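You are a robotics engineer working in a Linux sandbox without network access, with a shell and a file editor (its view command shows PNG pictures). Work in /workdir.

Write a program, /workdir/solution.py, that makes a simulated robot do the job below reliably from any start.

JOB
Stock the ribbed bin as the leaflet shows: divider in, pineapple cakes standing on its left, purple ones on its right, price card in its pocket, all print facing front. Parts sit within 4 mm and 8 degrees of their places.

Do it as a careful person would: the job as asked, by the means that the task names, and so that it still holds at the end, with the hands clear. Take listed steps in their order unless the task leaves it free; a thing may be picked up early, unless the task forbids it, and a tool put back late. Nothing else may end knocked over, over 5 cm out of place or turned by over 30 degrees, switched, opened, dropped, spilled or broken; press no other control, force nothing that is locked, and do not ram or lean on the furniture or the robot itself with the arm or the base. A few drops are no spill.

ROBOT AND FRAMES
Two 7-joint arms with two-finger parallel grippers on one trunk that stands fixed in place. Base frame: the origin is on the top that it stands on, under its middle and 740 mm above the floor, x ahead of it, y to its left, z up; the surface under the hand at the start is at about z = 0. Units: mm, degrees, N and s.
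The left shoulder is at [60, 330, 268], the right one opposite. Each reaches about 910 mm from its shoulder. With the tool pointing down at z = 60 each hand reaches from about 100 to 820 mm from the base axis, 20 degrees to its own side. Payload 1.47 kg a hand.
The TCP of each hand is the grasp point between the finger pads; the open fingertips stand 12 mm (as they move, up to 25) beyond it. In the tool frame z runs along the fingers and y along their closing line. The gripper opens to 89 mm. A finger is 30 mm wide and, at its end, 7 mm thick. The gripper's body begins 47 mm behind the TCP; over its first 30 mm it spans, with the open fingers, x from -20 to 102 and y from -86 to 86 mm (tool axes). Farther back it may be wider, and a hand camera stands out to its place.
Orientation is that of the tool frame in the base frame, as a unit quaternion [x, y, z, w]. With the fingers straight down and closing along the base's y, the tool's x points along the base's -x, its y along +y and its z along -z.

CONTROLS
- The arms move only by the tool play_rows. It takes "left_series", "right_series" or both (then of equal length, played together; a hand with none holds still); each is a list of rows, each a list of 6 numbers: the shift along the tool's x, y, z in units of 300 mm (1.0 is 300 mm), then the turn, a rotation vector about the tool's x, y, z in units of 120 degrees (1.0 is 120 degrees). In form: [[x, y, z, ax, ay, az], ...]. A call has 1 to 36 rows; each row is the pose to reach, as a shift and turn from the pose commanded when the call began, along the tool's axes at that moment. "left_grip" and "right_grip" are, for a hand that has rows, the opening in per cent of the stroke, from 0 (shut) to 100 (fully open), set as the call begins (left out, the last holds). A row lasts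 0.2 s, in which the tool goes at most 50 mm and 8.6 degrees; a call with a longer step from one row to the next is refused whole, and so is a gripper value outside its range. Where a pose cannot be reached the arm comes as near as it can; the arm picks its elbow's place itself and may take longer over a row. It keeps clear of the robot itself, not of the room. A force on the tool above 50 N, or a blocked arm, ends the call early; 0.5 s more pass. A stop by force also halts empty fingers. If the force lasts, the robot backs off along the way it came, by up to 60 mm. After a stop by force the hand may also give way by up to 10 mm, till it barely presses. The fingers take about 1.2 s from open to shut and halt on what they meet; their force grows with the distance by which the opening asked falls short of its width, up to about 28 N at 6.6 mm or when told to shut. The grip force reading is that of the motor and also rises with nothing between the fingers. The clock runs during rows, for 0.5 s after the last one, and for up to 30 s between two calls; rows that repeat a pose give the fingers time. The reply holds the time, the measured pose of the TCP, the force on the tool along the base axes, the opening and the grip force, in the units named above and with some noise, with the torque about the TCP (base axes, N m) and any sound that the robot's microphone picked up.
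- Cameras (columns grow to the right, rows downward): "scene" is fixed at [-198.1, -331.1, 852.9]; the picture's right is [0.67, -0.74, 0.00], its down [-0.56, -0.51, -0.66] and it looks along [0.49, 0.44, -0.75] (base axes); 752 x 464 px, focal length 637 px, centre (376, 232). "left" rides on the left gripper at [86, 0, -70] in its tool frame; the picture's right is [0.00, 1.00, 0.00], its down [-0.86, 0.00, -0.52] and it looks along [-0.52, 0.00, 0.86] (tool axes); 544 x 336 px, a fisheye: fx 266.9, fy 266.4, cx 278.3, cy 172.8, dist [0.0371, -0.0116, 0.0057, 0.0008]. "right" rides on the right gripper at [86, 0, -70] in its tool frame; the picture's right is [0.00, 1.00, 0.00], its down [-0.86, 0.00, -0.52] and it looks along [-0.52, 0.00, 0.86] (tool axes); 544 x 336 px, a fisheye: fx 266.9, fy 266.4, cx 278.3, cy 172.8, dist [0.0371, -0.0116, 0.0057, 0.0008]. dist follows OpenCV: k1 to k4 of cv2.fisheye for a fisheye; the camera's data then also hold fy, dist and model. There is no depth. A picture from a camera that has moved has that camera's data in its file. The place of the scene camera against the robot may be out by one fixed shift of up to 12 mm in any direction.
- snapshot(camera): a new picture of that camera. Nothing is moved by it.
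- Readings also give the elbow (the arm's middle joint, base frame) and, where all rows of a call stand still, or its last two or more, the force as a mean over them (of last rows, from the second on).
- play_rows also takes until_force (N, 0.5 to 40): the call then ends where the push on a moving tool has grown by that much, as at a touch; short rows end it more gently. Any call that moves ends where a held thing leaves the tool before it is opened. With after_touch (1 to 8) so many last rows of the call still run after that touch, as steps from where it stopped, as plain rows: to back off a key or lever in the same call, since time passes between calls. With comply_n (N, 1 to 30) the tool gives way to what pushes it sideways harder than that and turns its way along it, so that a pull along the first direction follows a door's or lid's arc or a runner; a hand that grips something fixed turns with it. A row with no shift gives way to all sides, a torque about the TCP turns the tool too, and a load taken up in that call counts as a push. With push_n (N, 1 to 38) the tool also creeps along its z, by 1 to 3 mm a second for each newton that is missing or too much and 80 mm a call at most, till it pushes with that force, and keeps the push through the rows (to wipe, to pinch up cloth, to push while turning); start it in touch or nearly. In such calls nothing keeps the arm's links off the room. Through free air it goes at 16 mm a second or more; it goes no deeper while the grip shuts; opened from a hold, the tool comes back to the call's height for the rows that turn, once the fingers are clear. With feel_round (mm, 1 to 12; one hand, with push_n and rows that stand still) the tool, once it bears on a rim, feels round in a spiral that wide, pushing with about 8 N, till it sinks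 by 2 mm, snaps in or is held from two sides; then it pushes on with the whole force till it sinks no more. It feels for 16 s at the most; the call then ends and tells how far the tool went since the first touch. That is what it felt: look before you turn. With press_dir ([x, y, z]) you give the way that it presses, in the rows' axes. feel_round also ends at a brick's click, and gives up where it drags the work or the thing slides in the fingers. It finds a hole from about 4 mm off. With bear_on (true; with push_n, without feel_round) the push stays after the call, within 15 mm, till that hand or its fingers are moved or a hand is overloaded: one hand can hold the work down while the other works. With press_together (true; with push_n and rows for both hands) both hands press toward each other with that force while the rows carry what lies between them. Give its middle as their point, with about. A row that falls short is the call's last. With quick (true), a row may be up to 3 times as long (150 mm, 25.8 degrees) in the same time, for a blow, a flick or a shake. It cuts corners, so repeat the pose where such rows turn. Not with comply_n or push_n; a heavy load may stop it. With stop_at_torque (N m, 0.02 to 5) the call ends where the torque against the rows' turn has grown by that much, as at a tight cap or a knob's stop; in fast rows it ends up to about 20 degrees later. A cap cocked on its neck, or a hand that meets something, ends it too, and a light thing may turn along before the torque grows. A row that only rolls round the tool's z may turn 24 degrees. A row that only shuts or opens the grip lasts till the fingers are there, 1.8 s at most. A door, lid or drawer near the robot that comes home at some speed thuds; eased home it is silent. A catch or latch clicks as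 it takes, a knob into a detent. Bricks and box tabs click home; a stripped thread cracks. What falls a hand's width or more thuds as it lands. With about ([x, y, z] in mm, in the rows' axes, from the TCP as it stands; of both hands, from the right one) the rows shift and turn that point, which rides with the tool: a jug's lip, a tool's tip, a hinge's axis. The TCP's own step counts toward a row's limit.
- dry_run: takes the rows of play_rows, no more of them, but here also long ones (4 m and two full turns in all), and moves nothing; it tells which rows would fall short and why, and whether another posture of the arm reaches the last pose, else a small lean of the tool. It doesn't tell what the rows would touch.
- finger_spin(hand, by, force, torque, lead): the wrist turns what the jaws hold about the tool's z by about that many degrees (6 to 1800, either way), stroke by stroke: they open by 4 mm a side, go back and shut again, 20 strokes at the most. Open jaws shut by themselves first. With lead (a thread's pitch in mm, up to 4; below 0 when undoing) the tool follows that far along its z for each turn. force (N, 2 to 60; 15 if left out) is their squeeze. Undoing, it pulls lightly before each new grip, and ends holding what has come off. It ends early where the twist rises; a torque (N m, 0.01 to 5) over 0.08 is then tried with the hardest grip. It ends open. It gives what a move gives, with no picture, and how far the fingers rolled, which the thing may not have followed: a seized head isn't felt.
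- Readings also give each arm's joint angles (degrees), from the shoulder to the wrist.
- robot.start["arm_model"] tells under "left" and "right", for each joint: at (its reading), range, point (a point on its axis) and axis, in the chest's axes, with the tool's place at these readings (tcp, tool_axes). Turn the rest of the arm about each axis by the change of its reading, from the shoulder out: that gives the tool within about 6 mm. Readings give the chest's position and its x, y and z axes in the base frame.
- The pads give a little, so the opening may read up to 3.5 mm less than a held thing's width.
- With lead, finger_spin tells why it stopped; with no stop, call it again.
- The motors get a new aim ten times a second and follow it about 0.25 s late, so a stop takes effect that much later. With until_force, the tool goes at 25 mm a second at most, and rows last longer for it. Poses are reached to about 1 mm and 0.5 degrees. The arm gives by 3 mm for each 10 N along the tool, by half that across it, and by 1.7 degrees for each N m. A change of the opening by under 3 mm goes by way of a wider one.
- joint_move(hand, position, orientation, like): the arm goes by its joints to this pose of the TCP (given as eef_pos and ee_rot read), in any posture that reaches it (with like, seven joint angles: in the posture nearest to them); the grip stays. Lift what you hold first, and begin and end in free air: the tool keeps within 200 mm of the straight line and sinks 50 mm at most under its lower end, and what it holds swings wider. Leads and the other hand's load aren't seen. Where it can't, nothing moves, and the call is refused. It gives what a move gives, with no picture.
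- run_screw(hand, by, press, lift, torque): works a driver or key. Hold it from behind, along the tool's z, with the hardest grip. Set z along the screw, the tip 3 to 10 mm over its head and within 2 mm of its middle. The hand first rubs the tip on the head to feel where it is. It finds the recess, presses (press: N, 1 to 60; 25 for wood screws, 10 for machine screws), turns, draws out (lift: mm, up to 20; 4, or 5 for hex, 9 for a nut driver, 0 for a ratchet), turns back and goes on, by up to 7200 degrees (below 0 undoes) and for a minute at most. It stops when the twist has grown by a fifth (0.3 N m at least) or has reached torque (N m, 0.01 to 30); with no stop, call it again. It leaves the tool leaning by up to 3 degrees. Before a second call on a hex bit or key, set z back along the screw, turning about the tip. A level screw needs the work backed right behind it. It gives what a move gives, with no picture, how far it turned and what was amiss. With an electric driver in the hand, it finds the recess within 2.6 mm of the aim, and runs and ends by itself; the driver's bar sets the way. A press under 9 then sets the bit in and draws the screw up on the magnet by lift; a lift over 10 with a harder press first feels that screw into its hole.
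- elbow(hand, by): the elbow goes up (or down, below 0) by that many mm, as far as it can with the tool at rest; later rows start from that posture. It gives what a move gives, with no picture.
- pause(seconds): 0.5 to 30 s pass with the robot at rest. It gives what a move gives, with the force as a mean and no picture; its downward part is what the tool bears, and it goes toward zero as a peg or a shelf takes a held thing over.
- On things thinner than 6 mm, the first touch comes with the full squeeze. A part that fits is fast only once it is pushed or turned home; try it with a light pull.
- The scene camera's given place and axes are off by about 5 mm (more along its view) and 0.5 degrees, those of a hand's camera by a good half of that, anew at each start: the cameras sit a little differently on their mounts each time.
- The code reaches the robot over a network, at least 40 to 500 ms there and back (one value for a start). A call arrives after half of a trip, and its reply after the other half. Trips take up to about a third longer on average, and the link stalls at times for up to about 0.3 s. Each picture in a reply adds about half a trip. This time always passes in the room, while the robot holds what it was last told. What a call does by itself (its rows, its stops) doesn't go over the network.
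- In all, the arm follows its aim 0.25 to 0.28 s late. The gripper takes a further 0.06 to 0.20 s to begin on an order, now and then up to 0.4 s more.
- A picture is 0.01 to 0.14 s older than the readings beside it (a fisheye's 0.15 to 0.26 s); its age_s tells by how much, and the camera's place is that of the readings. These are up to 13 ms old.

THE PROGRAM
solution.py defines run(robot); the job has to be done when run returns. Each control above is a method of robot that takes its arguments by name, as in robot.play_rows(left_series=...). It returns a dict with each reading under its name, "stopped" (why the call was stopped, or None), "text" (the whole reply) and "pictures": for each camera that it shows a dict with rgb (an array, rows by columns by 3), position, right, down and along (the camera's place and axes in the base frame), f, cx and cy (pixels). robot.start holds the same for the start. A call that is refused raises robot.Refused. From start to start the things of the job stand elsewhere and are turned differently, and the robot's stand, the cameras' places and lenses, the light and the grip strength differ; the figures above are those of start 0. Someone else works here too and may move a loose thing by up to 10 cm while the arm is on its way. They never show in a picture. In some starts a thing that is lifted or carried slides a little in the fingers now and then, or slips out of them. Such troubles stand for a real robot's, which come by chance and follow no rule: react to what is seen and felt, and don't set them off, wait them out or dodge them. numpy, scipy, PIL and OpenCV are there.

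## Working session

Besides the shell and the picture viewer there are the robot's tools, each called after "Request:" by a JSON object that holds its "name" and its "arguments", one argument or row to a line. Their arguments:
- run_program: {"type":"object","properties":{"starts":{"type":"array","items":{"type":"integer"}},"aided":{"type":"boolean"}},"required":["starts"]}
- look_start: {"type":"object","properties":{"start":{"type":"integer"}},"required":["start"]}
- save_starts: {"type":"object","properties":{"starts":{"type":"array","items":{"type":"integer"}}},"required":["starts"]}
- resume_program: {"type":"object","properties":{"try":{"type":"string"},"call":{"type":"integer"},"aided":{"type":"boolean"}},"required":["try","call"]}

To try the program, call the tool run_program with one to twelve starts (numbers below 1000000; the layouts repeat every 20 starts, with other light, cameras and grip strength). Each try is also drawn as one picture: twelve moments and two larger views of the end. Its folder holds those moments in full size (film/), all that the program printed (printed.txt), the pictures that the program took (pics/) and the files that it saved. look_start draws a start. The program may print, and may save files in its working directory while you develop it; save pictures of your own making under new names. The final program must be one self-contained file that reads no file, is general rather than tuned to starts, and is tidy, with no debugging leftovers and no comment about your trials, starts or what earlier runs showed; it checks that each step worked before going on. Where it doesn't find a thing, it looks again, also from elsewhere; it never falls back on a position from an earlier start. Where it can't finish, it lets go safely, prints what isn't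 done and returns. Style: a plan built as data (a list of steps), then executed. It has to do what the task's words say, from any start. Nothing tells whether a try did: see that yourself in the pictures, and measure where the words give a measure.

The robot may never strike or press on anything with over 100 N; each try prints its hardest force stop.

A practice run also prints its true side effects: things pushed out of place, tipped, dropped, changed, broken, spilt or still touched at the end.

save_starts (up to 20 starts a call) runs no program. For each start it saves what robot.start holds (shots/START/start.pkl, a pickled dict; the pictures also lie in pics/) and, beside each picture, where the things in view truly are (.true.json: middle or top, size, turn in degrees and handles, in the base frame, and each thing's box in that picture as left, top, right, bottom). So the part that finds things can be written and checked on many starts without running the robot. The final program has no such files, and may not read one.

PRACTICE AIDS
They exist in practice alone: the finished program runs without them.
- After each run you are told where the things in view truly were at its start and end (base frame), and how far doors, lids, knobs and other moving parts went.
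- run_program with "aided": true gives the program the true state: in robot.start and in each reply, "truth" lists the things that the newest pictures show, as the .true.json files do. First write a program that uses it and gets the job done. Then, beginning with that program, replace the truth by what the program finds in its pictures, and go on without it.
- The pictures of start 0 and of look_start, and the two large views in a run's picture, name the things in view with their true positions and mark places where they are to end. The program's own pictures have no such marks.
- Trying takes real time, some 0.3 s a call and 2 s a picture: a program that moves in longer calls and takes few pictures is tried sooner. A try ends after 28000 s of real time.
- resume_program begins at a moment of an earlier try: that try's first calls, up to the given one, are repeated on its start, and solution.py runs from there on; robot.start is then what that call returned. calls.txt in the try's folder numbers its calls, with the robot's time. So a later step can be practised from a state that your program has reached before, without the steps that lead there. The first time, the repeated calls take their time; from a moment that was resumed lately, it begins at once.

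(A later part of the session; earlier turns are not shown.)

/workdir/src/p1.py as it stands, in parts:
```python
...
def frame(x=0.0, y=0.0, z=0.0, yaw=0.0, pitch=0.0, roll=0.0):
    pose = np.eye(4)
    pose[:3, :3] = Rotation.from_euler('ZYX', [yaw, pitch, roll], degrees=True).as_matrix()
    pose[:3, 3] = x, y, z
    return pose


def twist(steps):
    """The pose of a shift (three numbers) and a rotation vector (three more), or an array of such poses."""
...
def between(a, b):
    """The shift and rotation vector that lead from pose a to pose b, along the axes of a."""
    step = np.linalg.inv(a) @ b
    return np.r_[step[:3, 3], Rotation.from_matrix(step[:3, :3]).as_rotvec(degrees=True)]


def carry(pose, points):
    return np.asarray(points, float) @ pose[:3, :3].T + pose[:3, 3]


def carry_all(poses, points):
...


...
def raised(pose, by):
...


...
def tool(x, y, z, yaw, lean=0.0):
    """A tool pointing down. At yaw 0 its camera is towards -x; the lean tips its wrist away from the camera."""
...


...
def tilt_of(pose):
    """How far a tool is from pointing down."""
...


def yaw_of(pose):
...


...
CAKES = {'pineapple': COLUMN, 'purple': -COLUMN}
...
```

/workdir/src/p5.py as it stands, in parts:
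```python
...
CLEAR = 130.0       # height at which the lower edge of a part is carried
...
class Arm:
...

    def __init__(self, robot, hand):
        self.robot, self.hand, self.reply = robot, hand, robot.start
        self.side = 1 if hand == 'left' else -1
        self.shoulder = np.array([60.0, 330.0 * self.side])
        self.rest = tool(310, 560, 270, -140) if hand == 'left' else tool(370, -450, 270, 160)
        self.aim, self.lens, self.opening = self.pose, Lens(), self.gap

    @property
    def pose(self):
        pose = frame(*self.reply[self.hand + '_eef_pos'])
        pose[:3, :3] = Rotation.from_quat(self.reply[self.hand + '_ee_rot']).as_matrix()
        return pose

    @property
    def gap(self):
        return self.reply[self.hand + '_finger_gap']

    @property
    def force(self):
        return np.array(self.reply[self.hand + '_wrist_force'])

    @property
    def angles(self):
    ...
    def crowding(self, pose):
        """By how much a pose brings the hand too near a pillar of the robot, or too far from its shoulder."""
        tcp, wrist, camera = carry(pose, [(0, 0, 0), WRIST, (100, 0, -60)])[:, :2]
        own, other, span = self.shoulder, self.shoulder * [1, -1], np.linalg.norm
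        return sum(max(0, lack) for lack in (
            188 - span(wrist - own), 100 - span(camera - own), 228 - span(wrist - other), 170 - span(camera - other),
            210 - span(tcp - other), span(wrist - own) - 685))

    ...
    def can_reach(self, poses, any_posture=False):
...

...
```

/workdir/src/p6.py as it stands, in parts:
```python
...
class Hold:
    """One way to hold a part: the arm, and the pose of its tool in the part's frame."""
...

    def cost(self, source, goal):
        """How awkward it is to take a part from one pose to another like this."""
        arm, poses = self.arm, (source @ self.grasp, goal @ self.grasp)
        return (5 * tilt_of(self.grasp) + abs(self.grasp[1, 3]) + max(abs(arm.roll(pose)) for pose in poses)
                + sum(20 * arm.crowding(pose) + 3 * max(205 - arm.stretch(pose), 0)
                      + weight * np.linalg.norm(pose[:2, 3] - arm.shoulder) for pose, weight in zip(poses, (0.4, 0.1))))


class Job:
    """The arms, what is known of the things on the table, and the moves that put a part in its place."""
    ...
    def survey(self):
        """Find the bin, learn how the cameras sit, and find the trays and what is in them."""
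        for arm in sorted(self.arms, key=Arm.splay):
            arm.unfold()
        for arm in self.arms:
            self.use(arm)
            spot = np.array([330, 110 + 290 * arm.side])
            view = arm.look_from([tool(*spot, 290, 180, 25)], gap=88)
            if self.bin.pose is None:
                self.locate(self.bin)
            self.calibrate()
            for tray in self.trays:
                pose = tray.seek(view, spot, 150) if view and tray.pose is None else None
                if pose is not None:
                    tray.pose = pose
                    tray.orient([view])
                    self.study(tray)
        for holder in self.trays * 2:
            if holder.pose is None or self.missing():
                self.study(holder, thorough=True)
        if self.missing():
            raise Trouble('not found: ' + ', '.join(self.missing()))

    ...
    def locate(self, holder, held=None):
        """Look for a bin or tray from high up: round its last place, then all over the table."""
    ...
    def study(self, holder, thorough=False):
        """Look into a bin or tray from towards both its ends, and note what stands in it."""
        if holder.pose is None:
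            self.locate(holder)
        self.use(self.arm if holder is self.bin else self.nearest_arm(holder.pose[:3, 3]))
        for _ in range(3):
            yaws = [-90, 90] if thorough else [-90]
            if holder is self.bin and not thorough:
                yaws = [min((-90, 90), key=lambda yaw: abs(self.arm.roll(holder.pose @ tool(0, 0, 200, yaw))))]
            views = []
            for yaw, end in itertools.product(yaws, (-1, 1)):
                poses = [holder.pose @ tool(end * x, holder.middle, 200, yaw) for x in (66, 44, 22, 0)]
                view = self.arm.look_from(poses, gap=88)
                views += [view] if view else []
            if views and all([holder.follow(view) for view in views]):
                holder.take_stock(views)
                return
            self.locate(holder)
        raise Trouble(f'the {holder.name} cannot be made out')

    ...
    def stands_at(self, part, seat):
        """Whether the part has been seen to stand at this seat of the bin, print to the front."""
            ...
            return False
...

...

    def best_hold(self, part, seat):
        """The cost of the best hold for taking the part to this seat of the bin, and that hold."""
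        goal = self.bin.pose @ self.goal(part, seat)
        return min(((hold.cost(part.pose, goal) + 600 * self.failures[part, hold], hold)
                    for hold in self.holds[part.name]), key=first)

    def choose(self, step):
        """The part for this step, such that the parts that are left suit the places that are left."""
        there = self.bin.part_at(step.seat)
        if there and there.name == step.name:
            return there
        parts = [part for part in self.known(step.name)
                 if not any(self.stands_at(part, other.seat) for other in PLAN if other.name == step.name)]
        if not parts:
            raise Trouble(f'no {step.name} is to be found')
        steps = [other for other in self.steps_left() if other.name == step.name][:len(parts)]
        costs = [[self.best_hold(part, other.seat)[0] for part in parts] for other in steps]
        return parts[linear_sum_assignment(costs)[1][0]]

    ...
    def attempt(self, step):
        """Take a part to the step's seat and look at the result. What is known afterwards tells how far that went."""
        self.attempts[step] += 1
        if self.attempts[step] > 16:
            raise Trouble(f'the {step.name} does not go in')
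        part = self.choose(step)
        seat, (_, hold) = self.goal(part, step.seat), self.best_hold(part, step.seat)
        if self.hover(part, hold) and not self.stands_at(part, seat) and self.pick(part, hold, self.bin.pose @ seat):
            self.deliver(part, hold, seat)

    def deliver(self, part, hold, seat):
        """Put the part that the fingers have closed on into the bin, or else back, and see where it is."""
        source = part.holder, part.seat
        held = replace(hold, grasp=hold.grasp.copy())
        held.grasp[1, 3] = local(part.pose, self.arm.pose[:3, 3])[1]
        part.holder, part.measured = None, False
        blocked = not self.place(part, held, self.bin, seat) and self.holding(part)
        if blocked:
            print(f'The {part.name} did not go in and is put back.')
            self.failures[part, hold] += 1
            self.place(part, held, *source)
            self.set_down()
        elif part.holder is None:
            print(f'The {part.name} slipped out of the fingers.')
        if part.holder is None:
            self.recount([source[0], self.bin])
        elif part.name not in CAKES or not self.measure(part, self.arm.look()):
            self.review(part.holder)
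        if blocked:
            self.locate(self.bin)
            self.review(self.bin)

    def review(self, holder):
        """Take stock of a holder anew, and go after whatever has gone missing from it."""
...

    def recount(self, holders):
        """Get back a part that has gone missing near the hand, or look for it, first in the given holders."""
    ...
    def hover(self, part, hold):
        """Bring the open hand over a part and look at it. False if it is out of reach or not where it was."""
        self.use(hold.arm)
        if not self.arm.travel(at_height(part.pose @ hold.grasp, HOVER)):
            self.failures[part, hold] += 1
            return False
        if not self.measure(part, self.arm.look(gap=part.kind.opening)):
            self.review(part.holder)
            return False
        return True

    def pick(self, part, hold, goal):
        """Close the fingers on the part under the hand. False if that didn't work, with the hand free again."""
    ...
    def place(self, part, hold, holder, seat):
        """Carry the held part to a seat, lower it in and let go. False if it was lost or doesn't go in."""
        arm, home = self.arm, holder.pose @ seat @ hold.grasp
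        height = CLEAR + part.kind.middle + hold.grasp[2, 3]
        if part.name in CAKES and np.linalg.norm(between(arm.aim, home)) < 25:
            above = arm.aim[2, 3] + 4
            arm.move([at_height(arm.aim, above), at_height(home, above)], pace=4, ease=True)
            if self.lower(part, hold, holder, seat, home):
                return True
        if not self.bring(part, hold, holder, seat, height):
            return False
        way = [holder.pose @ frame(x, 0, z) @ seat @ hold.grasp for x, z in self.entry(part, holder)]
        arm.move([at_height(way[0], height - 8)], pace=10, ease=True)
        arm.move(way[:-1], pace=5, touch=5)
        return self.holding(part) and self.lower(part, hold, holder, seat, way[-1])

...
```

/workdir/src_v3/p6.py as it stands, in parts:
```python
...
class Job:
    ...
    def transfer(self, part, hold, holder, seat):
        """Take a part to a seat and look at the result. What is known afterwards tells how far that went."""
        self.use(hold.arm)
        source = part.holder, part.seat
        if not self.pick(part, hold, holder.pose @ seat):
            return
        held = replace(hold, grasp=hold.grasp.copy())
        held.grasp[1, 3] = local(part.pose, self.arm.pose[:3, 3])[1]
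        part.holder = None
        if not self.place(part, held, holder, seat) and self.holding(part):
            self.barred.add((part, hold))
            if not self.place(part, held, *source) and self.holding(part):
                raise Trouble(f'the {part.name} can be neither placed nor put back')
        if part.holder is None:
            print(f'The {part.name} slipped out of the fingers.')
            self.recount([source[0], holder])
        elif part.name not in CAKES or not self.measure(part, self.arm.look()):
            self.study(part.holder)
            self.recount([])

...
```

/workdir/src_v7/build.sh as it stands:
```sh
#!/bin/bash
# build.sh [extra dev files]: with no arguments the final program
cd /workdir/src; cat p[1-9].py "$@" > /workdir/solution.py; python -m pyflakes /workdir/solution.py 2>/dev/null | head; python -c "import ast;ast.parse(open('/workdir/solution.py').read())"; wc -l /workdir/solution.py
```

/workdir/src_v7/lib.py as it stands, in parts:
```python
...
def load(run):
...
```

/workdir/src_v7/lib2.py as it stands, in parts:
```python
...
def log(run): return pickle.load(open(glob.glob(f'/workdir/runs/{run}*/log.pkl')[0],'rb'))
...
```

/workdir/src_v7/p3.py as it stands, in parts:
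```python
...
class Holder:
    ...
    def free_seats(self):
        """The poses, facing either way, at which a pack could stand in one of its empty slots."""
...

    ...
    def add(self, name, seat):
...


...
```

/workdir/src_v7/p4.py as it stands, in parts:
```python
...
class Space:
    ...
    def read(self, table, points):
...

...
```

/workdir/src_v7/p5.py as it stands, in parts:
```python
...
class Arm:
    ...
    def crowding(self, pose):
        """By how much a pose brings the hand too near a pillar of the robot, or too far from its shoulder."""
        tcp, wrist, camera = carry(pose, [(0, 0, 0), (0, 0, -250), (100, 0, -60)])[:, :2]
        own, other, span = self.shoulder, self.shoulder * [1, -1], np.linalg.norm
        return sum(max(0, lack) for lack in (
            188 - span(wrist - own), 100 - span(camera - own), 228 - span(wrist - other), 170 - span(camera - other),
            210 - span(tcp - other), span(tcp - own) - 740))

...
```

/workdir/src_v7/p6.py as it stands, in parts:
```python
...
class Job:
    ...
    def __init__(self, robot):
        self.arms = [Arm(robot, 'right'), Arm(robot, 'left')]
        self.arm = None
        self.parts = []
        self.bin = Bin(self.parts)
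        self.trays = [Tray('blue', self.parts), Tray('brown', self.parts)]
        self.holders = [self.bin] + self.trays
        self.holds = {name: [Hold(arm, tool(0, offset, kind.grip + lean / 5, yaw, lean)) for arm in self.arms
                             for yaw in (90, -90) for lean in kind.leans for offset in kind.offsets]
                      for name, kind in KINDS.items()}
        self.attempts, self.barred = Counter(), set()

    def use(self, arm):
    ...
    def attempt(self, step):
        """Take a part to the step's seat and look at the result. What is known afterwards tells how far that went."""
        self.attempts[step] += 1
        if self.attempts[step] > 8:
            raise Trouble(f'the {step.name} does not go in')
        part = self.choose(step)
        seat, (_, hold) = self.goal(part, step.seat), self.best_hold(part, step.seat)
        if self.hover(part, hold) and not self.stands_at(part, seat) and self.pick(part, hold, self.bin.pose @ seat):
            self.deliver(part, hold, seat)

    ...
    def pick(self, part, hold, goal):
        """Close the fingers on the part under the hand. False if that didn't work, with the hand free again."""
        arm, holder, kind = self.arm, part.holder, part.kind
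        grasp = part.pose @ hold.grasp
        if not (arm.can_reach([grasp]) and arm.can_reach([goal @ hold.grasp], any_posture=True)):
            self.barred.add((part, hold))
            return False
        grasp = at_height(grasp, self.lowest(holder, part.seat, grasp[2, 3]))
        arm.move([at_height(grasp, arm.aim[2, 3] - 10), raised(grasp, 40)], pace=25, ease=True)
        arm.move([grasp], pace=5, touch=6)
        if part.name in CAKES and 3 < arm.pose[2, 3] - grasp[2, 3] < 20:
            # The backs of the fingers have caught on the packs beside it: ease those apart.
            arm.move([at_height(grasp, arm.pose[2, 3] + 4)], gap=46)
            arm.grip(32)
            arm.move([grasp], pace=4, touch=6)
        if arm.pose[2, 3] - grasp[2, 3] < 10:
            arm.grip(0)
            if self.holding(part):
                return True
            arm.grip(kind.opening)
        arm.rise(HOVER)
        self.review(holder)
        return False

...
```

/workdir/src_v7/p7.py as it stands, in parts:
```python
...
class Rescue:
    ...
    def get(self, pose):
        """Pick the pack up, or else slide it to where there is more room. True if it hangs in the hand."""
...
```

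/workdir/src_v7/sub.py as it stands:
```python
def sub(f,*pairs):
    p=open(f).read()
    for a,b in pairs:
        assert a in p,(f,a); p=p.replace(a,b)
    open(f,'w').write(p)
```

View /workdir/v/moved.png

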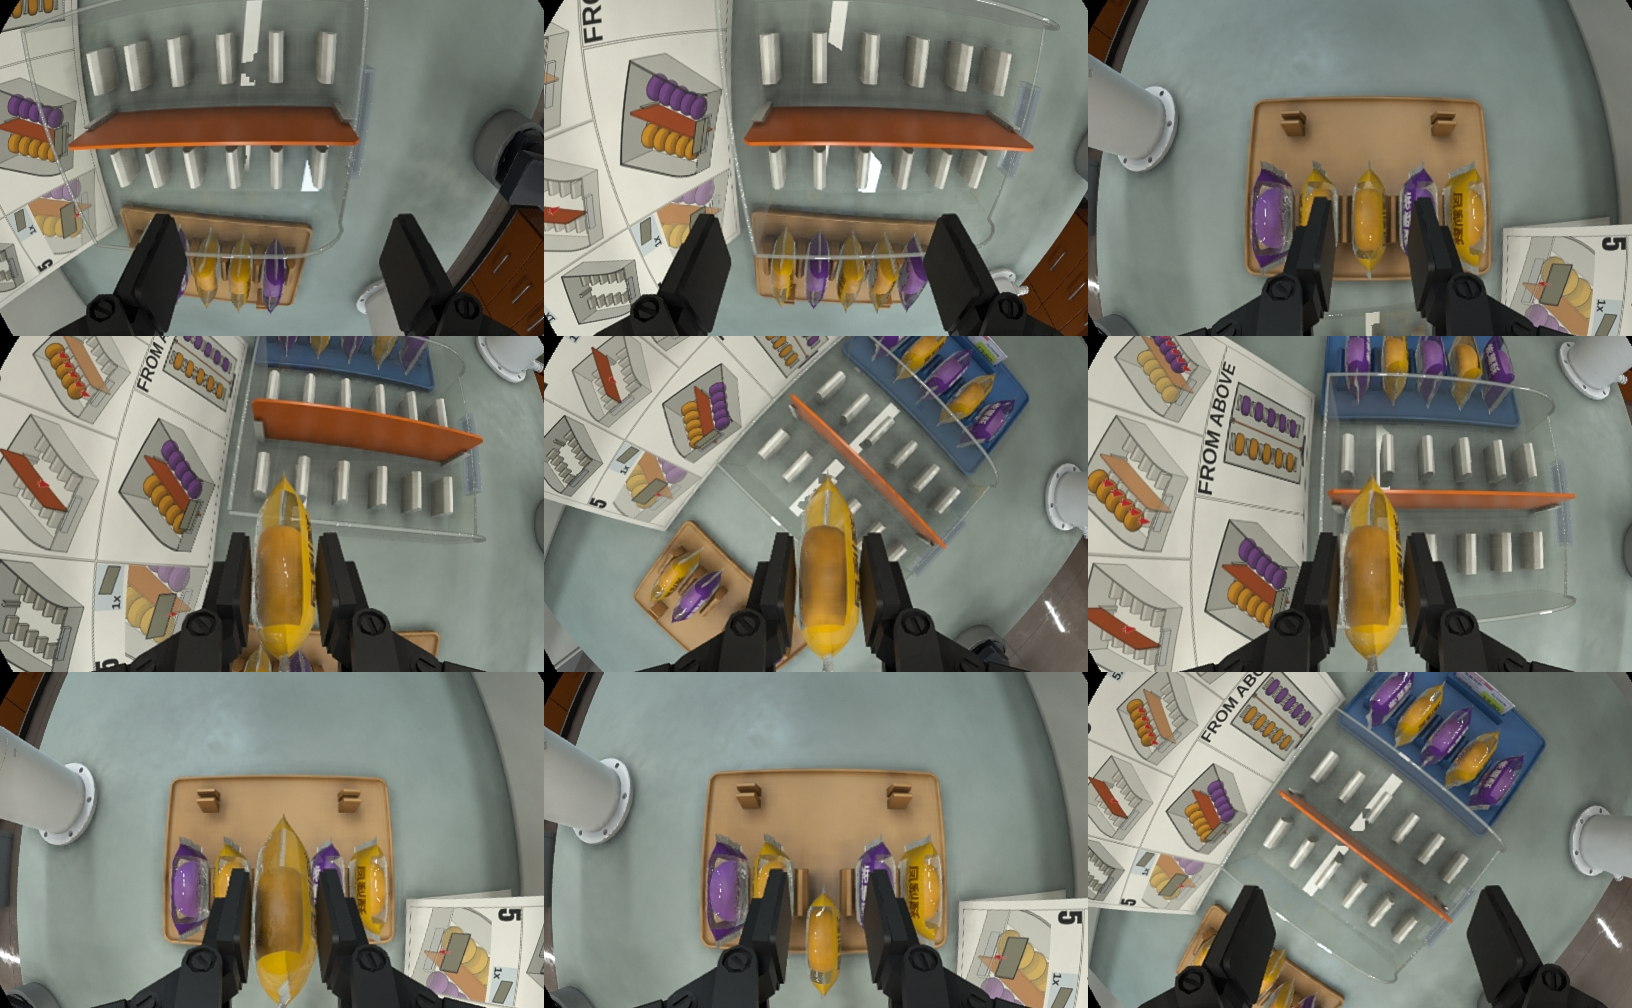

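```bash
cd /workdir; cat > src/dip.py <<'E'
exec(open('/workdir/src/lib2.py').read())
def fk(m,q):
    T=frame(0,0,268)
    for p,a,q0,qq in zip(np.array(m['point']),np.array(m['axis']),m['at'],q): T=T@twist([*p,*a*(qq-q0)])@frame(*-p)
    return T@np.vstack([np.transpose([*m['tool_axes'],m['tcp']]),[0,0,0,1]])
rows=[]
for d in sorted(sum([glob.glob(f'/workdir/runs/{a}*/log.pkl') for a in sys.argv[2:]],[])):
    L=pickle.load(open(d,'rb')); M=L[0][-1].get('arm_model'); last=L[0][-1]
    if not M: continue
    for k,(name,tag,kw,r) in enumerate(L):
        if 'left_eef_pos' not in r: continue
        if name=='joint_move':
            h=kw['hand']; gap=r[h+'_finger_gap']; held='place' in tag and 'locate' not in tag
            q0,q1=np.array(last[h+'_joint angles']),np.array(r[h+'_joint angles'])
            P=np.array([fk(M[h],q0+(q1-q0)*s) for s in np.linspace(0,1,21)])
            if held:
                up=np.linalg.inv(P[0]); 
                if gap>20: pts=[(x,y,-30-37) for x in(0,) for y in(-40,40)]
                elif gap>2.2: pts=[(0,y,-70) for y in (-126,126)]
                else: pts=[(0,y,-55) for y in (-67,67)]
                base=frame(*P[0][:3,3],yaw_of(P[0])+90); pts=carry(up@base,pts)
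            else: pts=np.array([(x,y,25) for x in(-15,15) for y in(-20,20)])
            z=carry_all(P,pts)[...,2].min(1); i=z.argmin()
            rows.append((round(z[i]),round(min(z[0],z[-1])),d.split('/')[-2][:3]+d.split('start')[1][:-8],k,tag[-28:],h[0],'held %.0f'%gap if held else 'empty','tilt %.0f>%.0f'%(tilt_of(P[0]),tilt_of(P[-1])),P[i,:2,3].round().tolist(),(q1-q0).round().astype(int).tolist()))
        last=r
n=int(sys.argv[1])
for kind in ('held','empty'):
    R=sorted(r for r in rows if r[6].startswith(kind)); print(kind,len(R)); [print('  ',*r) for r in R[:n]]
E
python src/dip.py 12 048; python src/dip.py 25 031 032 035 044
```

```text
held 34
   95 138 0482042 88 place.bring.travel l held 30 tilt 40>40 [354.0, 122.0] [18, -7, -38, 11, 77, -45, -241]
   101 136 0482050 535 place.bring.travel r held 30 tilt 30>30 [177.0, -56.0] [10, -14, -17, 21, 38, -54, -215]
   105 136 0482042 280 place.bring.travel l held 30 tilt 30>30 [356.0, 77.0] [49, -7, -51, 13, 52, -44, -213]
   123 138 0482050 391 place.bring.travel l held 30 tilt 40>40 [381.0, 239.0] [78, -6, -5, 11, 10, -54, 54]
   125 137 0482042 455 place.bring.travel l held 30 tilt 40>40 [438.0, 4.0] [-25, 20, 78, -13, 18, -33, 28]
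   126 138 0482050 154 place.bring.travel l held 30 tilt 40>40 [299.0, 293.0] [63, -6, -3, 9, 12, -43, 48]
   127 138 0482042 417 place.bring.travel l held 30 tilt 40>40 [444.0, -1.0] [-11, 59, 65, -42, 22, -38, 20]
   129 129 0482040 59 place.bring.travel l held 2 tilt 0>0 [265.0, 110.0] [54, 14, 15, -8, 10, -6, 52]
   129 129 0482040 89 place.bring.travel r held 30 tilt 0>0 [368.0, 149.0] [3, 64, 8, -62, 4, -2, 17]
   129 129 0482042 63 place.bring.travel l held 3 tilt 0>0 [364.0, 7.0] [22, 25, 22, -23, 1, -3, 50]
   129 129 0482042 579 place.bring.travel r held 2 tilt 0>0 [363.0, -345.0] [56, 0, -1, 0, 0, 0, -35]
   129 129 0482050 60 place.bring.travel l held 3 tilt 0>0 [274.0, 458.0] [68, 18, 12, -11, 9, -7, 79]
empty 220
   122 155 0482050 112 hover.travel l empty tilt 40>40 [280.0, 254.0] [-26, -3, 46, -2, -60, 36, 222]
   125 156 0482042 387 hover.travel r empty tilt 40>40 [429.0, -106.0] [1, -25, -32, 36, 77, -37, -252]
   132 155 0482050 196 hover.travel l empty tilt 40>30 [286.0, 226.0] [-28, -1, 36, -6, -52, 36, 207]
   140 156 0482050 344 hover.travel l empty tilt 0>40 [229.0, 306.0] [-91, -2, -24, 2, 10, 26, -110]
   144 156 0482042 78 hover.travel l empty tilt 0>40 [387.0, 144.0] [1, -7, 0, 15, -29, 23, 187]
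   145 155 0482050 75 hover.travel l empty tilt 0>40 [373.0, 288.0] [-57, 3, -16, 3, 32, 16, -93]
   146 156 0482050 515 locate.look_from.travel r empty tilt 40>25 [206.0, -82.0] [-5, -9, -4, 0, 21, -52, -168]
   148 156 0482050 144 hover.travel l empty tilt 0>40 [280.0, 347.0] [-78, -22, -11, 21, 21, 27, -95]
   149 156 0482042 569 hover.travel r empty tilt 40>0 [343.0, -222.0] [-41, 13, 22, -16, -33, 14, 90]
   151 156 0482050 381 hover.travel l empty tilt 40>40 [393.0, 259.0] [-78, -3, 9, -2, -22, 49, -41]
   152 156 0482040 138 hover.travel l empty tilt 0>40 [330.0, 168.0] [-17, -13, -20, 17, 35, -1, -53]
   152 156 0482040 159 hover.travel l empty tilt 0>40 [330.0, 169.0] [-17, -13, -19, 17, 35, -1, -54]
held 288
   119 119 031657 180 _place.place.bring.travel r held 1 tilt 28>15 [235.0, 202.0] [38, 45, -5, -47, 31, 8, -72]
   122 130 032700 290 place.bring.travel r held 2 tilt 0>0 [202.0, 50.0] [-25, 52, 80, -38, 20, -15, 318]
   124 135 035714 231 place.bring.travel l held 30 tilt 30>30 [261.0, 276.0] [79, -6, 6, 8, 16, -37, 64]
   127 132 035710 143 place.bring.travel l held 30 tilt 15>15 [264.0, 257.0] [73, 4, -2, 2, -4, -25, 75]
   128 128 031657 59 _place.place.bring.travel l held 3 tilt 1>0 [400.0, 525.0] [-46, 11, -6, -10, 0, 0, -43]
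   128 128 032702 184 place.bring.travel r held 30 tilt 0>0 [341.0, -245.0] [12, 30, 30, -26, 8, -4, 30]
   129 129 031649 53 _place.place.bring.travel l held 3 tilt 0>0 [290.0, 180.0] [47, -14, 21, 8, 13, 5, 70]
   129 129 031649 59 _place.place.bring.travel l held 3 tilt 0>0 [314.0, 527.0] [-48, 11, -20, -7, -13, -4, -71]
   129 129 031651 53 _place.place.bring.travel l held 2 tilt 0>0 [285.0, 376.0] [69, 26, 3, -16, 2, -11, 84]
   129 129 031653 59 _place.place.bring.travel l held 3 tilt 0>0 [372.0, 318.0] [-46, -32, -3, 31, 0, 2, -56]
   129 129 031653 137 _place.place.bring.travel r held 2 tilt 0>0 [364.0, -343.0] [53, 0, 4, 0, 3, 0, -39]
   129 129 031655 92 _place.place.bring.travel l held 3 tilt 0>0 [284.0, 189.0] [91, -16, -20, 10, -13, 6, -291]
   129 129 031658 93 _place.place.bring.travel l held 3 tilt 0>0 [332.0, 154.0] [41, -11, 15, 9, 7, 2, 71]
   129 129 032700 158 place.bring.travel l held 30 tilt 0>0 [194.0, 178.0] [49, -7, -2, 3, -1, 4, -140]
   129 129 032701 67 place.bring.travel l held 3 tilt 0>0 [360.0, 127.0] [47, -1, 14, 1, 5, 0, 56]
   129 129 032701 110 place.bring.travel r held 30 tilt 0>0 [428.0, -96.0] [12, 35, 10, -47, 1, 12, 27]
   129 129 032702 94 place.bring.travel l held 30 tilt 0>0 [331.0, 218.0] [22, 30, -7, -26, 4, -4, 17]
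   129 129 032702 250 place.bring.travel l held 30 tilt 0>0 [289.0, 216.0] [7, 55, 12, -49, 6, -5, 20]
   129 129 032702 270 place.bring.travel r held 30 tilt 0>0 [385.0, -245.0] [35, 17, -8, -16, 1, -2, 20]
   129 129 032702 320 place.bring.travel r held 30 tilt 0>0 [289.0, -58.0] [54, -13, -16, 12, -3, 1, 34]
   129 129 032703 81 place.bring.travel r held 30 tilt 0>0 [422.0, 167.0] [31, 42, -12, -53, -5, 11, 25]
   129 129 032703 99 place.bring.travel r held 30 tilt 0>0 [292.0, -94.0] [8, 50, 4, -58, 1, 7, 15]
   129 129 032704 255 place.bring.travel l held 30 tilt 0>0 [268.0, 98.0] [61, -12, -2, 9, -2, 2, 48]
   129 129 032704 275 place.bring.travel r held 2 tilt 0>0 [222.0, 137.0] [50, 34, -4, -34, -3, 0, -33]
   129 129 032705 53 place.bring.travel l held 2 tilt 0>0 [335.0, 477.0] [49, -6, 16, 3, 10, 2, 47]
empty 1093
   145 156 032700 167 hover.travel l empty tilt 0>30 [199.0, 274.0] [-11, -5, 5, 3, -18, 21, 181]
   149 156 035711 188 hover.travel l empty tilt 30>0 [340.0, 6.0] [-27, -22, 22, 28, 10, -34, -188]
   154 156 035710 152 hover.travel l empty tilt 15>0 [263.0, 194.0] [-50, 4, -1, -5, -12, 13, 130]
   155 155 032705 200 .look_round.look_from.travel r empty tilt 0>25 [369.0, -129.0] [-11, -32, 15, 33, 34, -26, -24]
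   155 155 032707 171 .look_round.look_from.travel l empty tilt 25>0 [385.0, 263.0] [4, 22, -24, -19, -27, 24, 100]
   155 155 035711 170 hover.travel l empty tilt 0>30 [197.0, 275.0] [87, -23, 7, 28, -14, 18, 144]
   155 155 035715 241 .look_round.look_from.travel l empty tilt 0>25 [396.0, 367.0] [36, -18, -26, 19, -37, -24, 39]
   155 157 0442030 137 hover.travel l empty tilt 15>0 [290.0, 202.0] [-40, -7, -4, 0, -17, 16, 141]
   156 156 031657 108 hover.travel r empty tilt 0>15 [362.0, -145.0] [60, 0, -4, 18, -16, -29, 48]
   156 156 031657 155 count.study.look_from.travel r empty tilt 16>0 [373.0, -146.0] [3, 13, 10, -18, 17, 18, -90]
   156 156 031657 171 hover.travel r empty tilt 0>29 [361.0, -146.0] [-20, -72, 4, 94, -29, -42, 88]
   156 156 032700 186 hover.use.travel l empty tilt 30>0 [352.0, 44.0] [-108, -35, 10, 21, 19, -9, -146]
   156 156 032702 122 .look_round.look_from.travel l empty tilt 0>25 [360.0, 160.0] [-20, -21, 37, 19, 32, -25, -10]
   156 156 032702 125 .look_round.look_from.travel l empty tilt 25>0 [359.0, 158.0] [9, 21, -26, -20, -27, 25, 102]
   156 156 032702 211 .look_round.look_from.travel l empty tilt 0>25 [261.0, 163.0] [40, -26, -23, 18, -33, -14, 42]
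   156 156 032705 203 .look_round.look_from.travel r empty tilt 25>0 [370.0, -129.0] [43, 32, -47, -33, -37, 26, -69]
   156 156 032705 231 .look_round.look_from.travel r empty tilt 25>0 [370.0, -126.0] [43, 32, -47, -33, -36, 26, -69]
   156 156 032707 168 .look_round.look_from.travel l empty tilt 0>25 [384.0, 265.0] [-12, -22, 31, 19, 31, -23, -8]
   156 156 035710 213 hover.travel l empty tilt 0>30 [189.0, 355.0] [-80, -49, -18, 32, 13, 38, -99]
   156 156 035710 232 hover.use.travel l empty tilt 30>0 [283.0, 31.0] [-94, 3, 2, -26, -34, 44, 58]
   156 156 035714 222 hover.travel l empty tilt 0>30 [196.0, 375.0] [-2, -25, -5, 29, 15, 19, -138]
   156 156 035714 240 hover.travel l empty tilt 30>0 [223.0, 114.0] [-80, 48, 43, -14, 38, -2, -72]
   156 156 035715 149 hover.travel l empty tilt 0>15 [424.0, 425.0] [-44, 38, 15, -22, -13, -18, 169]
   156 156 035715 244 .look_round.look_from.travel l empty tilt 25>0 [396.0, 368.0] [-32, 18, 22, -19, 34, 24, 58]
   156 156 035715 305 eview.study.look_from.travel l empty tilt 15>0 [157.0, 194.0] [-21, 0, -8, -1, 3, -10, -206]
```

```bash
cd /workdir/src; cp ../src_v7/p1.py ../src_v7/p5.py ../src_v7/p6.py .; python - <<'E'
from sub import sub
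sub('p5.py',
("""210 - span(tcp - other), span(tcp - own) - 740))""","""210 - span(tcp - other), span(wrist - own) - 685))"""))
sub('p6.py',
('''    def cost(self, source, goal):
        poses''','''    @property
    def lift(self):
        """The height at which the lower edge of the part is carried. A leaning tool dips while it turns."""
        return CLEAR + tilt_of(self.grasp)

    def cost(self, source, goal):
        """How awkward it is to take the part from one pose to another."""
        poses'''),
('''        self.attempts, self.barred = Counter(), set()
''','''        self.steep_holds = [Hold(arm, frame(yaw=yaw) @ tool(14, 0, 39, 0, 40)) for arm in self.arms for yaw in (90, -90)]
        self.attempts, self.failures = Counter(), Counter()
'''),
('''    def best_hold(self, part, seat):
        """The cost of the best hold for taking the part to this seat of the bin, and that hold."""
        goal = self.bin.pose @ self.goal(part, seat)
        return min(((hold.cost(part.pose, goal) + 1e5 * ((part, hold) in self.barred), hold)
                    for hold in self.holds[part.name]), key=first)
''','''    def best_move(self, part, holds, holder, seat):
        """The best way to take the part to a seat with one of these holds: (cost, hold, holder, seat)."""
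        return min(((hold.cost(part.pose, holder.pose @ seat) + 600 * self.failures[part, hold], hold, holder, seat)
                    for hold in holds), key=first)

    def direct(self, part, step):
        return self.best_move(part, self.holds[part.name], self.bin, self.goal(part, step.seat))

    def detours(self, part, step):
        """Moves that first shift a pack along its tray, away from a pillar that only a steep hold gets round."""
        for seat in part.holder.free_seats() if part.name in CAKES and part.holder in self.trays else ():
            if abs(between(part.seat, seat)[5]) < 90:
                cost, *move = self.best_move(part, self.steep_holds, part.holder, seat)
                yield cost + self.direct(replace(part, seat=seat), step)[0], *move
'''),
("self.best_hold(part, other.seat)[0]","self.direct(part, other)[0]"),
("self.attempts[step] > 8","self.attempts[step] > 16"),
('''        seat, (_, hold) = self.goal(part, step.seat), self.best_hold(part, step.seat)
        if self.hover(part, hold) and not self.stands_at(part, seat) and self.pick(part, hold, self.bin.pose @ seat):
            self.deliver(part, hold, seat)

    def deliver(self, part, hold, seat):
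        """Put the part that the fingers have closed on into the bin, or else back, and see where it is."""
''','''        _, hold, holder, seat = min([self.direct(part, step), *self.detours(part, step)], key=first)
        if self.hover(part, hold) and not self.stands_at(part, seat) and self.pick(part, hold, holder.pose @ seat):
            self.deliver(part, hold, holder, seat)

    def deliver(self, part, hold, holder, seat):
        """Put the part that the fingers have closed on at a seat, or else back, and see where it is."""
'''),
("blocked = not self.place(part, held, self.bin, seat) and","blocked = not self.place(part, held, holder, seat) and"),
('''            print(f'The {part.name} did not go in and is put back.')
            self.barred.add((part, hold))
''','''            print(f'The {part.name} did not go in and is put back.')
            self.failures[part, hold] += 1
'''),
("self.recount([source[0], self.bin])","self.recount([source[0], holder])"),
('''            self.locate(self.bin)
            self.review(self.bin)
''','''            self.locate(holder)
            self.review(holder)
'''),
('''HOVER)):
            self.barred.add((part, hold))
''','''HOVER)):
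            self.failures[part, hold] += 1
'''),
('''        grasp = part.pose @ hold.grasp
        if not (arm.can_reach([grasp]) and arm.can_reach([goal @ hold.grasp], any_posture=True)):
            self.barred.add((part, hold))
''','''        grasp, ends = part.pose @ hold.grasp, [raised(goal @ hold.grasp, height) for height in (0, hold.lift)]
        if not (arm.can_reach([grasp]) and all(arm.can_reach([end], any_posture=True) for end in ends)):
            self.failures[part, hold] += 1
'''),
("height = CLEAR + part.kind.middle","height = hold.lift + part.kind.middle"))
E
grep -n "barred\|best_hold" p[1-9].py spy.py; awk 'length>120{print FILENAME": "FNR}' p[1-9].py
cat > steep.py <<'E'

_detours = Job.detours
def _forced(job, part, step):
    front = part.name in CAKES and part.holder in job.trays and part.pose[0, 3] < part.holder.pose[0, 3] - 66
    for cost, *move in _detours(job, part, step):
        yield cost - 800 * front, *move
Job.detours = _forced
E
./build.sh spy.py steep.py
```

```text
p6.py: 57
1749 /workdir/solution.py
```

```bash
cd /workdir/src; python - <<'E'
from sub import sub
sub('p6.py',("""tool(14, 0, 39, 0, 40)) for arm in self.arms for yaw in (90, -90)]""","""tool(14, 0, 39, 0, 40))
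                            for arm in self.arms for yaw in (90, -90)]"""))
E
./build.sh spy.py steep.py
```

```text
1750 /workdir/solution.py
```

Request:
{"name": "run_program", "arguments": {
  "starts": [2070,2060,2071,2074]
}}

```text
start 2070: the program ran to its end; ended at 581 s after 343 calls; force stops 0; side effects: none; picture: runs/049_start2070/film.png
truly, at the start (base frame, mm): ribbed cake bin middle [262.0, 82.0, 53.0], turned -82.0 degrees; bin divider middle [273.0, 459.0, 52.0], turned -88.0 degrees; sleeved price card middle [285.0, -245.0, 37.0], turned -180.0 degrees; purple yam cake pack middle [189.0, 355.0, 45.0], turned -88.0 degrees; pineapple cake pack middle [233.0, 357.0, 45.0], turned -88.0 degrees; pineapple cake pack middle [277.0, 358.0, 45.0], turned 92.0 degrees; purple yam cake pack middle [321.0, 360.0, 45.0], turned -88.0 degrees; pineapple cake pack middle [365.0, 361.0, 45.0], turned -88.0 degrees; purple yam cake pack middle [197.0, -145.0, 45.0], turned 90.0 degrees; pineapple cake pack middle [241.0, -145.0, 45.0], turned -90.0 degrees; purple yam cake pack middle [285.0, -145.0, 45.0], turned -90.0 degrees; pineapple cake pack middle [329.0, -145.0, 45.0], turned -90.0 degrees; purple yam cake pack middle [373.0, -145.0, 45.0], turned -90.0 degrees; cake display leaflet middle [530.0, 79.0, 133.0], turned -91.0 degrees; brown cake tray middle [276.0, 393.0, 23.0], turned -88.0 degrees; blue cake tray middle [285.0, -180.0, 23.0], turned -90.0 degrees
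truly, at the end (base frame, mm): ribbed cake bin middle [266.0, 82.0, 53.0], turned -82.0 degrees; bin divider middle [269.0, 82.0, 48.0], turned -82.0 degrees; sleeved price card middle [136.0, 64.0, 65.0], turned -82.0 degrees; purple yam cake pack middle [283.0, 30.0, 41.0], turned -83.0 degrees; pineapple cake pack middle [268.0, 138.0, 41.0], turned -82.0 degrees; pineapple cake pack middle [224.0, 132.0, 41.0], turned -82.0 degrees; purple yam cake pack middle [326.0, 36.0, 41.0], turned -82.0 degrees; pineapple cake pack middle [179.0, 125.0, 41.0], turned -83.0 degrees; purple yam cake pack middle [370.0, 43.0, 41.0], turned -82.0 degrees; pineapple cake pack middle [355.0, 149.0, 41.0], turned -82.0 degrees; purple yam cake pack middle [239.0, 24.0, 41.0], turned -82.0 degrees; pineapple cake pack middle [312.0, 144.0, 41.0], turned -82.0 degrees; purple yam cake pack middle [193.0, 18.0, 41.0], turned -82.0 degrees; brown cake tray middle [275.0, 393.0, 23.0], turned -88.0 degrees; blue cake tray middle [285.0, -179.0, 23.0], turned -90.0 degrees
4.0|1.6) pi(44,56.0|1.9) pu(-88,-54.0|1.7) ca(-139,-0.5|1.7) pi(-88,54.0|2.3) pu(44,-54.0|1.4) pi(-44,54.0|2.4) pi(0,54.0|2.1) pu(0,-54.0|1.9) di(-4,0.0|0.0)
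Done: price card in its pocket
calls 344

start 2060: the program ran to its end; ended at 568 s after 365 calls; force stops 0; side effects: none; picture: runs/049_start2060/film.png
truly, at the start (base frame, mm): ribbed cake bin middle [261.0, 111.0, 53.0], turned -99.0 degrees; bin divider middle [285.0, 426.0, 52.0], turned -90.0 degrees; sleeved price card middle [285.0, -245.0, 37.0], turned -180.0 degrees; purple yam cake pack middle [197.0, 325.0, 45.0], turned -90.0 degrees; pineapple cake pack middle [241.0, 325.0, 45.0], turned -90.0 degrees; pineapple cake pack middle [285.0, 325.0, 45.0], turned 90.0 degrees; purple yam cake pack middle [329.0, 325.0, 45.0], turned -90.0 degrees; pineapple cake pack middle [373.0, 325.0, 45.0], turned -90.0 degrees; purple yam cake pack middle [197.0, -145.0, 45.0], turned 90.0 degrees; pineapple cake pack middle [241.0, -145.0, 45.0], turned -90.0 degrees; purple yam cake pack middle [285.0, -145.0, 45.0], turned -90.0 degrees; pineapple cake pack middle [329.0, -145.0, 45.0], turned -90.0 degrees; purple yam cake pack middle [373.0, -145.0, 45.0], turned -90.0 degrees; cake display leaflet middle [526.0, 90.0, 133.0], turned -90.0 degrees; brown cake tray middle [285.0, 360.0, 23.0], turned -90.0 degrees; blue cake tray middle [285.0, -180.0, 23.0], turned -90.0 degrees
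truly, at the end (base frame, mm): ribbed cake bin middle [264.0, 110.0, 53.0], turned -99.0 degrees; bin divider middle [268.0, 110.0, 48.0], turned -99.0 degrees; sleeved price card middle [135.0, 130.0, 65.0], turned -98.0 degrees; purple yam cake pack middle [177.0, 69.0, 41.0], turned -98.0 degrees; pineapple cake pack middle [282.0, 163.0, 41.0], turned -99.0 degrees; pineapple cake pack middle [238.0, 170.0, 41.0], turned -99.0 degrees; purple yam cake pack middle [222.0, 62.0, 41.0], turned -99.0 degrees; pineapple cake pack middle [192.0, 176.0, 41.0], turned -99.0 degrees; purple yam cake pack middle [265.0, 55.0, 41.0], turned -99.0 degrees; pineapple cake pack middle [368.0, 149.0, 41.0], turned -99.0 degrees; purple yam cake pack middle [309.0, 50.0, 41.0], turned -99.0 degrees; pineapple cake pack middle [325.0, 157.0, 41.0], turned -99.0 degrees; purple yam cake pack middle [353.0, 43.0, 41.0], turned -99.0 degrees; brown cake tray middle [285.0, 360.0, 23.0], turned -90.0 degrees; blue cake tray middle [285.0, -179.0, 23.0], turned -90.0 degrees
0|2.0) pi(44,55.5|2.6) pu(88,-54.0|1.7) ca(-139,-1.0|1.9) pi(-88,54.0|1.3) pu(-44,-54.0|1.6) pi(-44,54.0|1.7) pi(0,54.0|2.9) pu(-88,-54.0|2.6) di(-4,0.0|0.0)
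Done: price card in its pocket
calls 366

start 2071: the program ran to its end; ended at 589 s after 397 calls; force stops 0; side effects: none; picture: runs/049_start2071/film.png
truly, at the start (base frame, mm): ribbed cake bin middle [230.0, 38.0, 53.0], turned -76.0 degrees; bin divider middle [285.0, 376.0, 52.0], turned -90.0 degrees; sleeved price card middle [285.0, -295.0, 37.0], turned -180.0 degrees; purple yam cake pack middle [197.0, 275.0, 45.0], turned -90.0 degrees; pineapple cake pack middle [241.0, 275.0, 45.0], turned -90.0 degrees; pineapple cake pack middle [285.0, 275.0, 45.0], turned 90.0 degrees; purple yam cake pack middle [329.0, 275.0, 45.0], turned -90.0 degrees; pineapple cake pack middle [373.0, 275.0, 45.0], turned -90.0 degrees; purple yam cake pack middle [197.0, -195.0, 45.0], turned 90.0 degrees; pineapple cake pack middle [241.0, -195.0, 45.0], turned -90.0 degrees; purple yam cake pack middle [285.0, -195.0, 45.0], turned -90.0 degrees; pineapple cake pack middle [329.0, -195.0, 45.0], turned -90.0 degrees; purple yam cake pack middle [373.0, -195.0, 45.0], turned -90.0 degrees; cake display leaflet middle [526.0, 40.0, 133.0], turned -90.0 degrees; blue cake tray middle [285.0, -230.0, 23.0], turned -90.0 degrees; brown cake tray middle [285.0, 310.0, 23.0], turned -90.0 degrees
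truly, at the end (base frame, mm): ribbed cake bin middle [236.0, 39.0, 53.0], turned -77.0 degrees; bin divider middle [241.0, 41.0, 48.0], turned -77.0 degrees; sleeved price card middle [109.0, 9.0, 65.0], turned -77.0 degrees; purple yam cake pack middle [299.0, -1.0, 41.0], turned -77.0 degrees; pineapple cake pack middle [276.0, 103.0, 41.0], turned -77.0 degrees; pineapple cake pack middle [232.0, 93.0, 41.0], turned -77.0 degrees; purple yam cake pack middle [344.0, 8.0, 41.0], turned -77.0 degrees; pineapple cake pack middle [318.0, 114.0, 41.0], turned -77.0 degrees; purple yam cake pack middle [170.0, -32.0, 41.0], turned -77.0 degrees; pineapple cake pack middle [146.0, 74.0, 41.0], turned -77.0 degrees; purple yam cake pack middle [215.0, -21.0, 41.0], turned -77.0 degrees; pineapple cake pack middle [190.0, 85.0, 41.0], turned -77.0 degrees; purple yam cake pack middle [258.0, -10.0, 41.0], turned -77.0 degrees; blue cake tray middle [285.0, -230.0, 23.0], turned -90.0 degrees; brown cake tray middle [285.0, 310.0, 23.0], turned -90.0 degrees
-54.0|1.7) pi(-44,54.0|2.6) pu(0,-54.0|2.3) ca(-139,-1.0|1.7) pi(88,54.0|2.9) pu(88,-55.5|1.8) pi(0,54.0|3.1) pi(44,54.0|2.0) pu(44,-54.0|2.2) di(-4,0.0|0.0)
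Done: price card in its pocket
calls 398

start 2074: the program ran to its end; ended at 600 s after 381 calls; force stops 0; side effects: none; picture: runs/049_start2074/film.png
truly, at the start (base frame, mm): ribbed cake bin middle [258.0, 164.0, 53.0], turned -95.0 degrees; bin divider middle [285.0, 476.0, 52.0], turned -90.0 degrees; sleeved price card middle [285.0, -195.0, 37.0], turned -180.0 degrees; purple yam cake pack middle [197.0, 375.0, 45.0], turned -90.0 degrees; pineapple cake pack middle [241.0, 375.0, 45.0], turned -90.0 degrees; pineapple cake pack middle [285.0, 375.0, 45.0], turned 90.0 degrees; purple yam cake pack middle [329.0, 375.0, 45.0], turned -90.0 degrees; pineapple cake pack middle [373.0, 375.0, 45.0], turned -90.0 degrees; purple yam cake pack middle [197.0, -95.0, 45.0], turned 90.0 degrees; pineapple cake pack middle [241.0, -95.0, 45.0], turned -90.0 degrees; purple yam cake pack middle [285.0, -95.0, 45.0], turned -90.0 degrees; pineapple cake pack middle [329.0, -95.0, 45.0], turned -90.0 degrees; purple yam cake pack middle [373.0, -95.0, 45.0], turned -90.0 degrees; cake display leaflet middle [530.0, 118.0, 133.0], turned -89.0 degrees; blue cake tray middle [285.0, -130.0, 23.0], turned -90.0 degrees; brown cake tray middle [285.0, 410.0, 23.0], turned -90.0 degrees
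truly, at the end (base frame, mm): ribbed cake bin middle [264.0, 163.0, 53.0], turned -94.0 degrees; bin divider middle [269.0, 162.0, 48.0], turned -95.0 degrees; sleeved price card middle [134.0, 174.0, 65.0], turned -95.0 degrees; purple yam cake pack middle [181.0, 114.0, 41.0], turned -95.0 degrees; pineapple cake pack middle [278.0, 215.0, 41.0], turned -94.0 degrees; pineapple cake pack middle [234.0, 220.0, 41.0], turned -94.0 degrees; purple yam cake pack middle [225.0, 111.0, 41.0], turned -94.0 degrees; pineapple cake pack middle [190.0, 223.0, 41.0], turned -95.0 degrees; purple yam cake pack middle [269.0, 110.0, 41.0], turned -94.0 degrees; pineapple cake pack middle [321.0, 212.0, 41.0], turned -94.0 degrees; purple yam cake pack middle [357.0, 101.0, 41.0], turned -94.0 degrees; pineapple cake pack middle [366.0, 208.0, 41.0], turned -94.0 degrees; purple yam cake pack middle [313.0, 106.0, 41.0], turned -94.0 degrees; brown cake tray middle [285.0, 410.0, 23.0], turned -90.0 degrees; blue cake tray middle [285.0, -129.0, 23.0], turned -90.0 degrees
.0|1.9) pi(88,54.0|1.8) pu(44,-54.0|2.2) ca(-139,0.0|1.9) pi(-88,54.0|3.4) pu(-44,-54.0|3.1) pi(0,54.0|3.0) pu(-88,-54.0|3.1) di(-4,0.0|0.0) pi(-44,54.0|1.6)
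Done: price card in its pocket
calls 382
```

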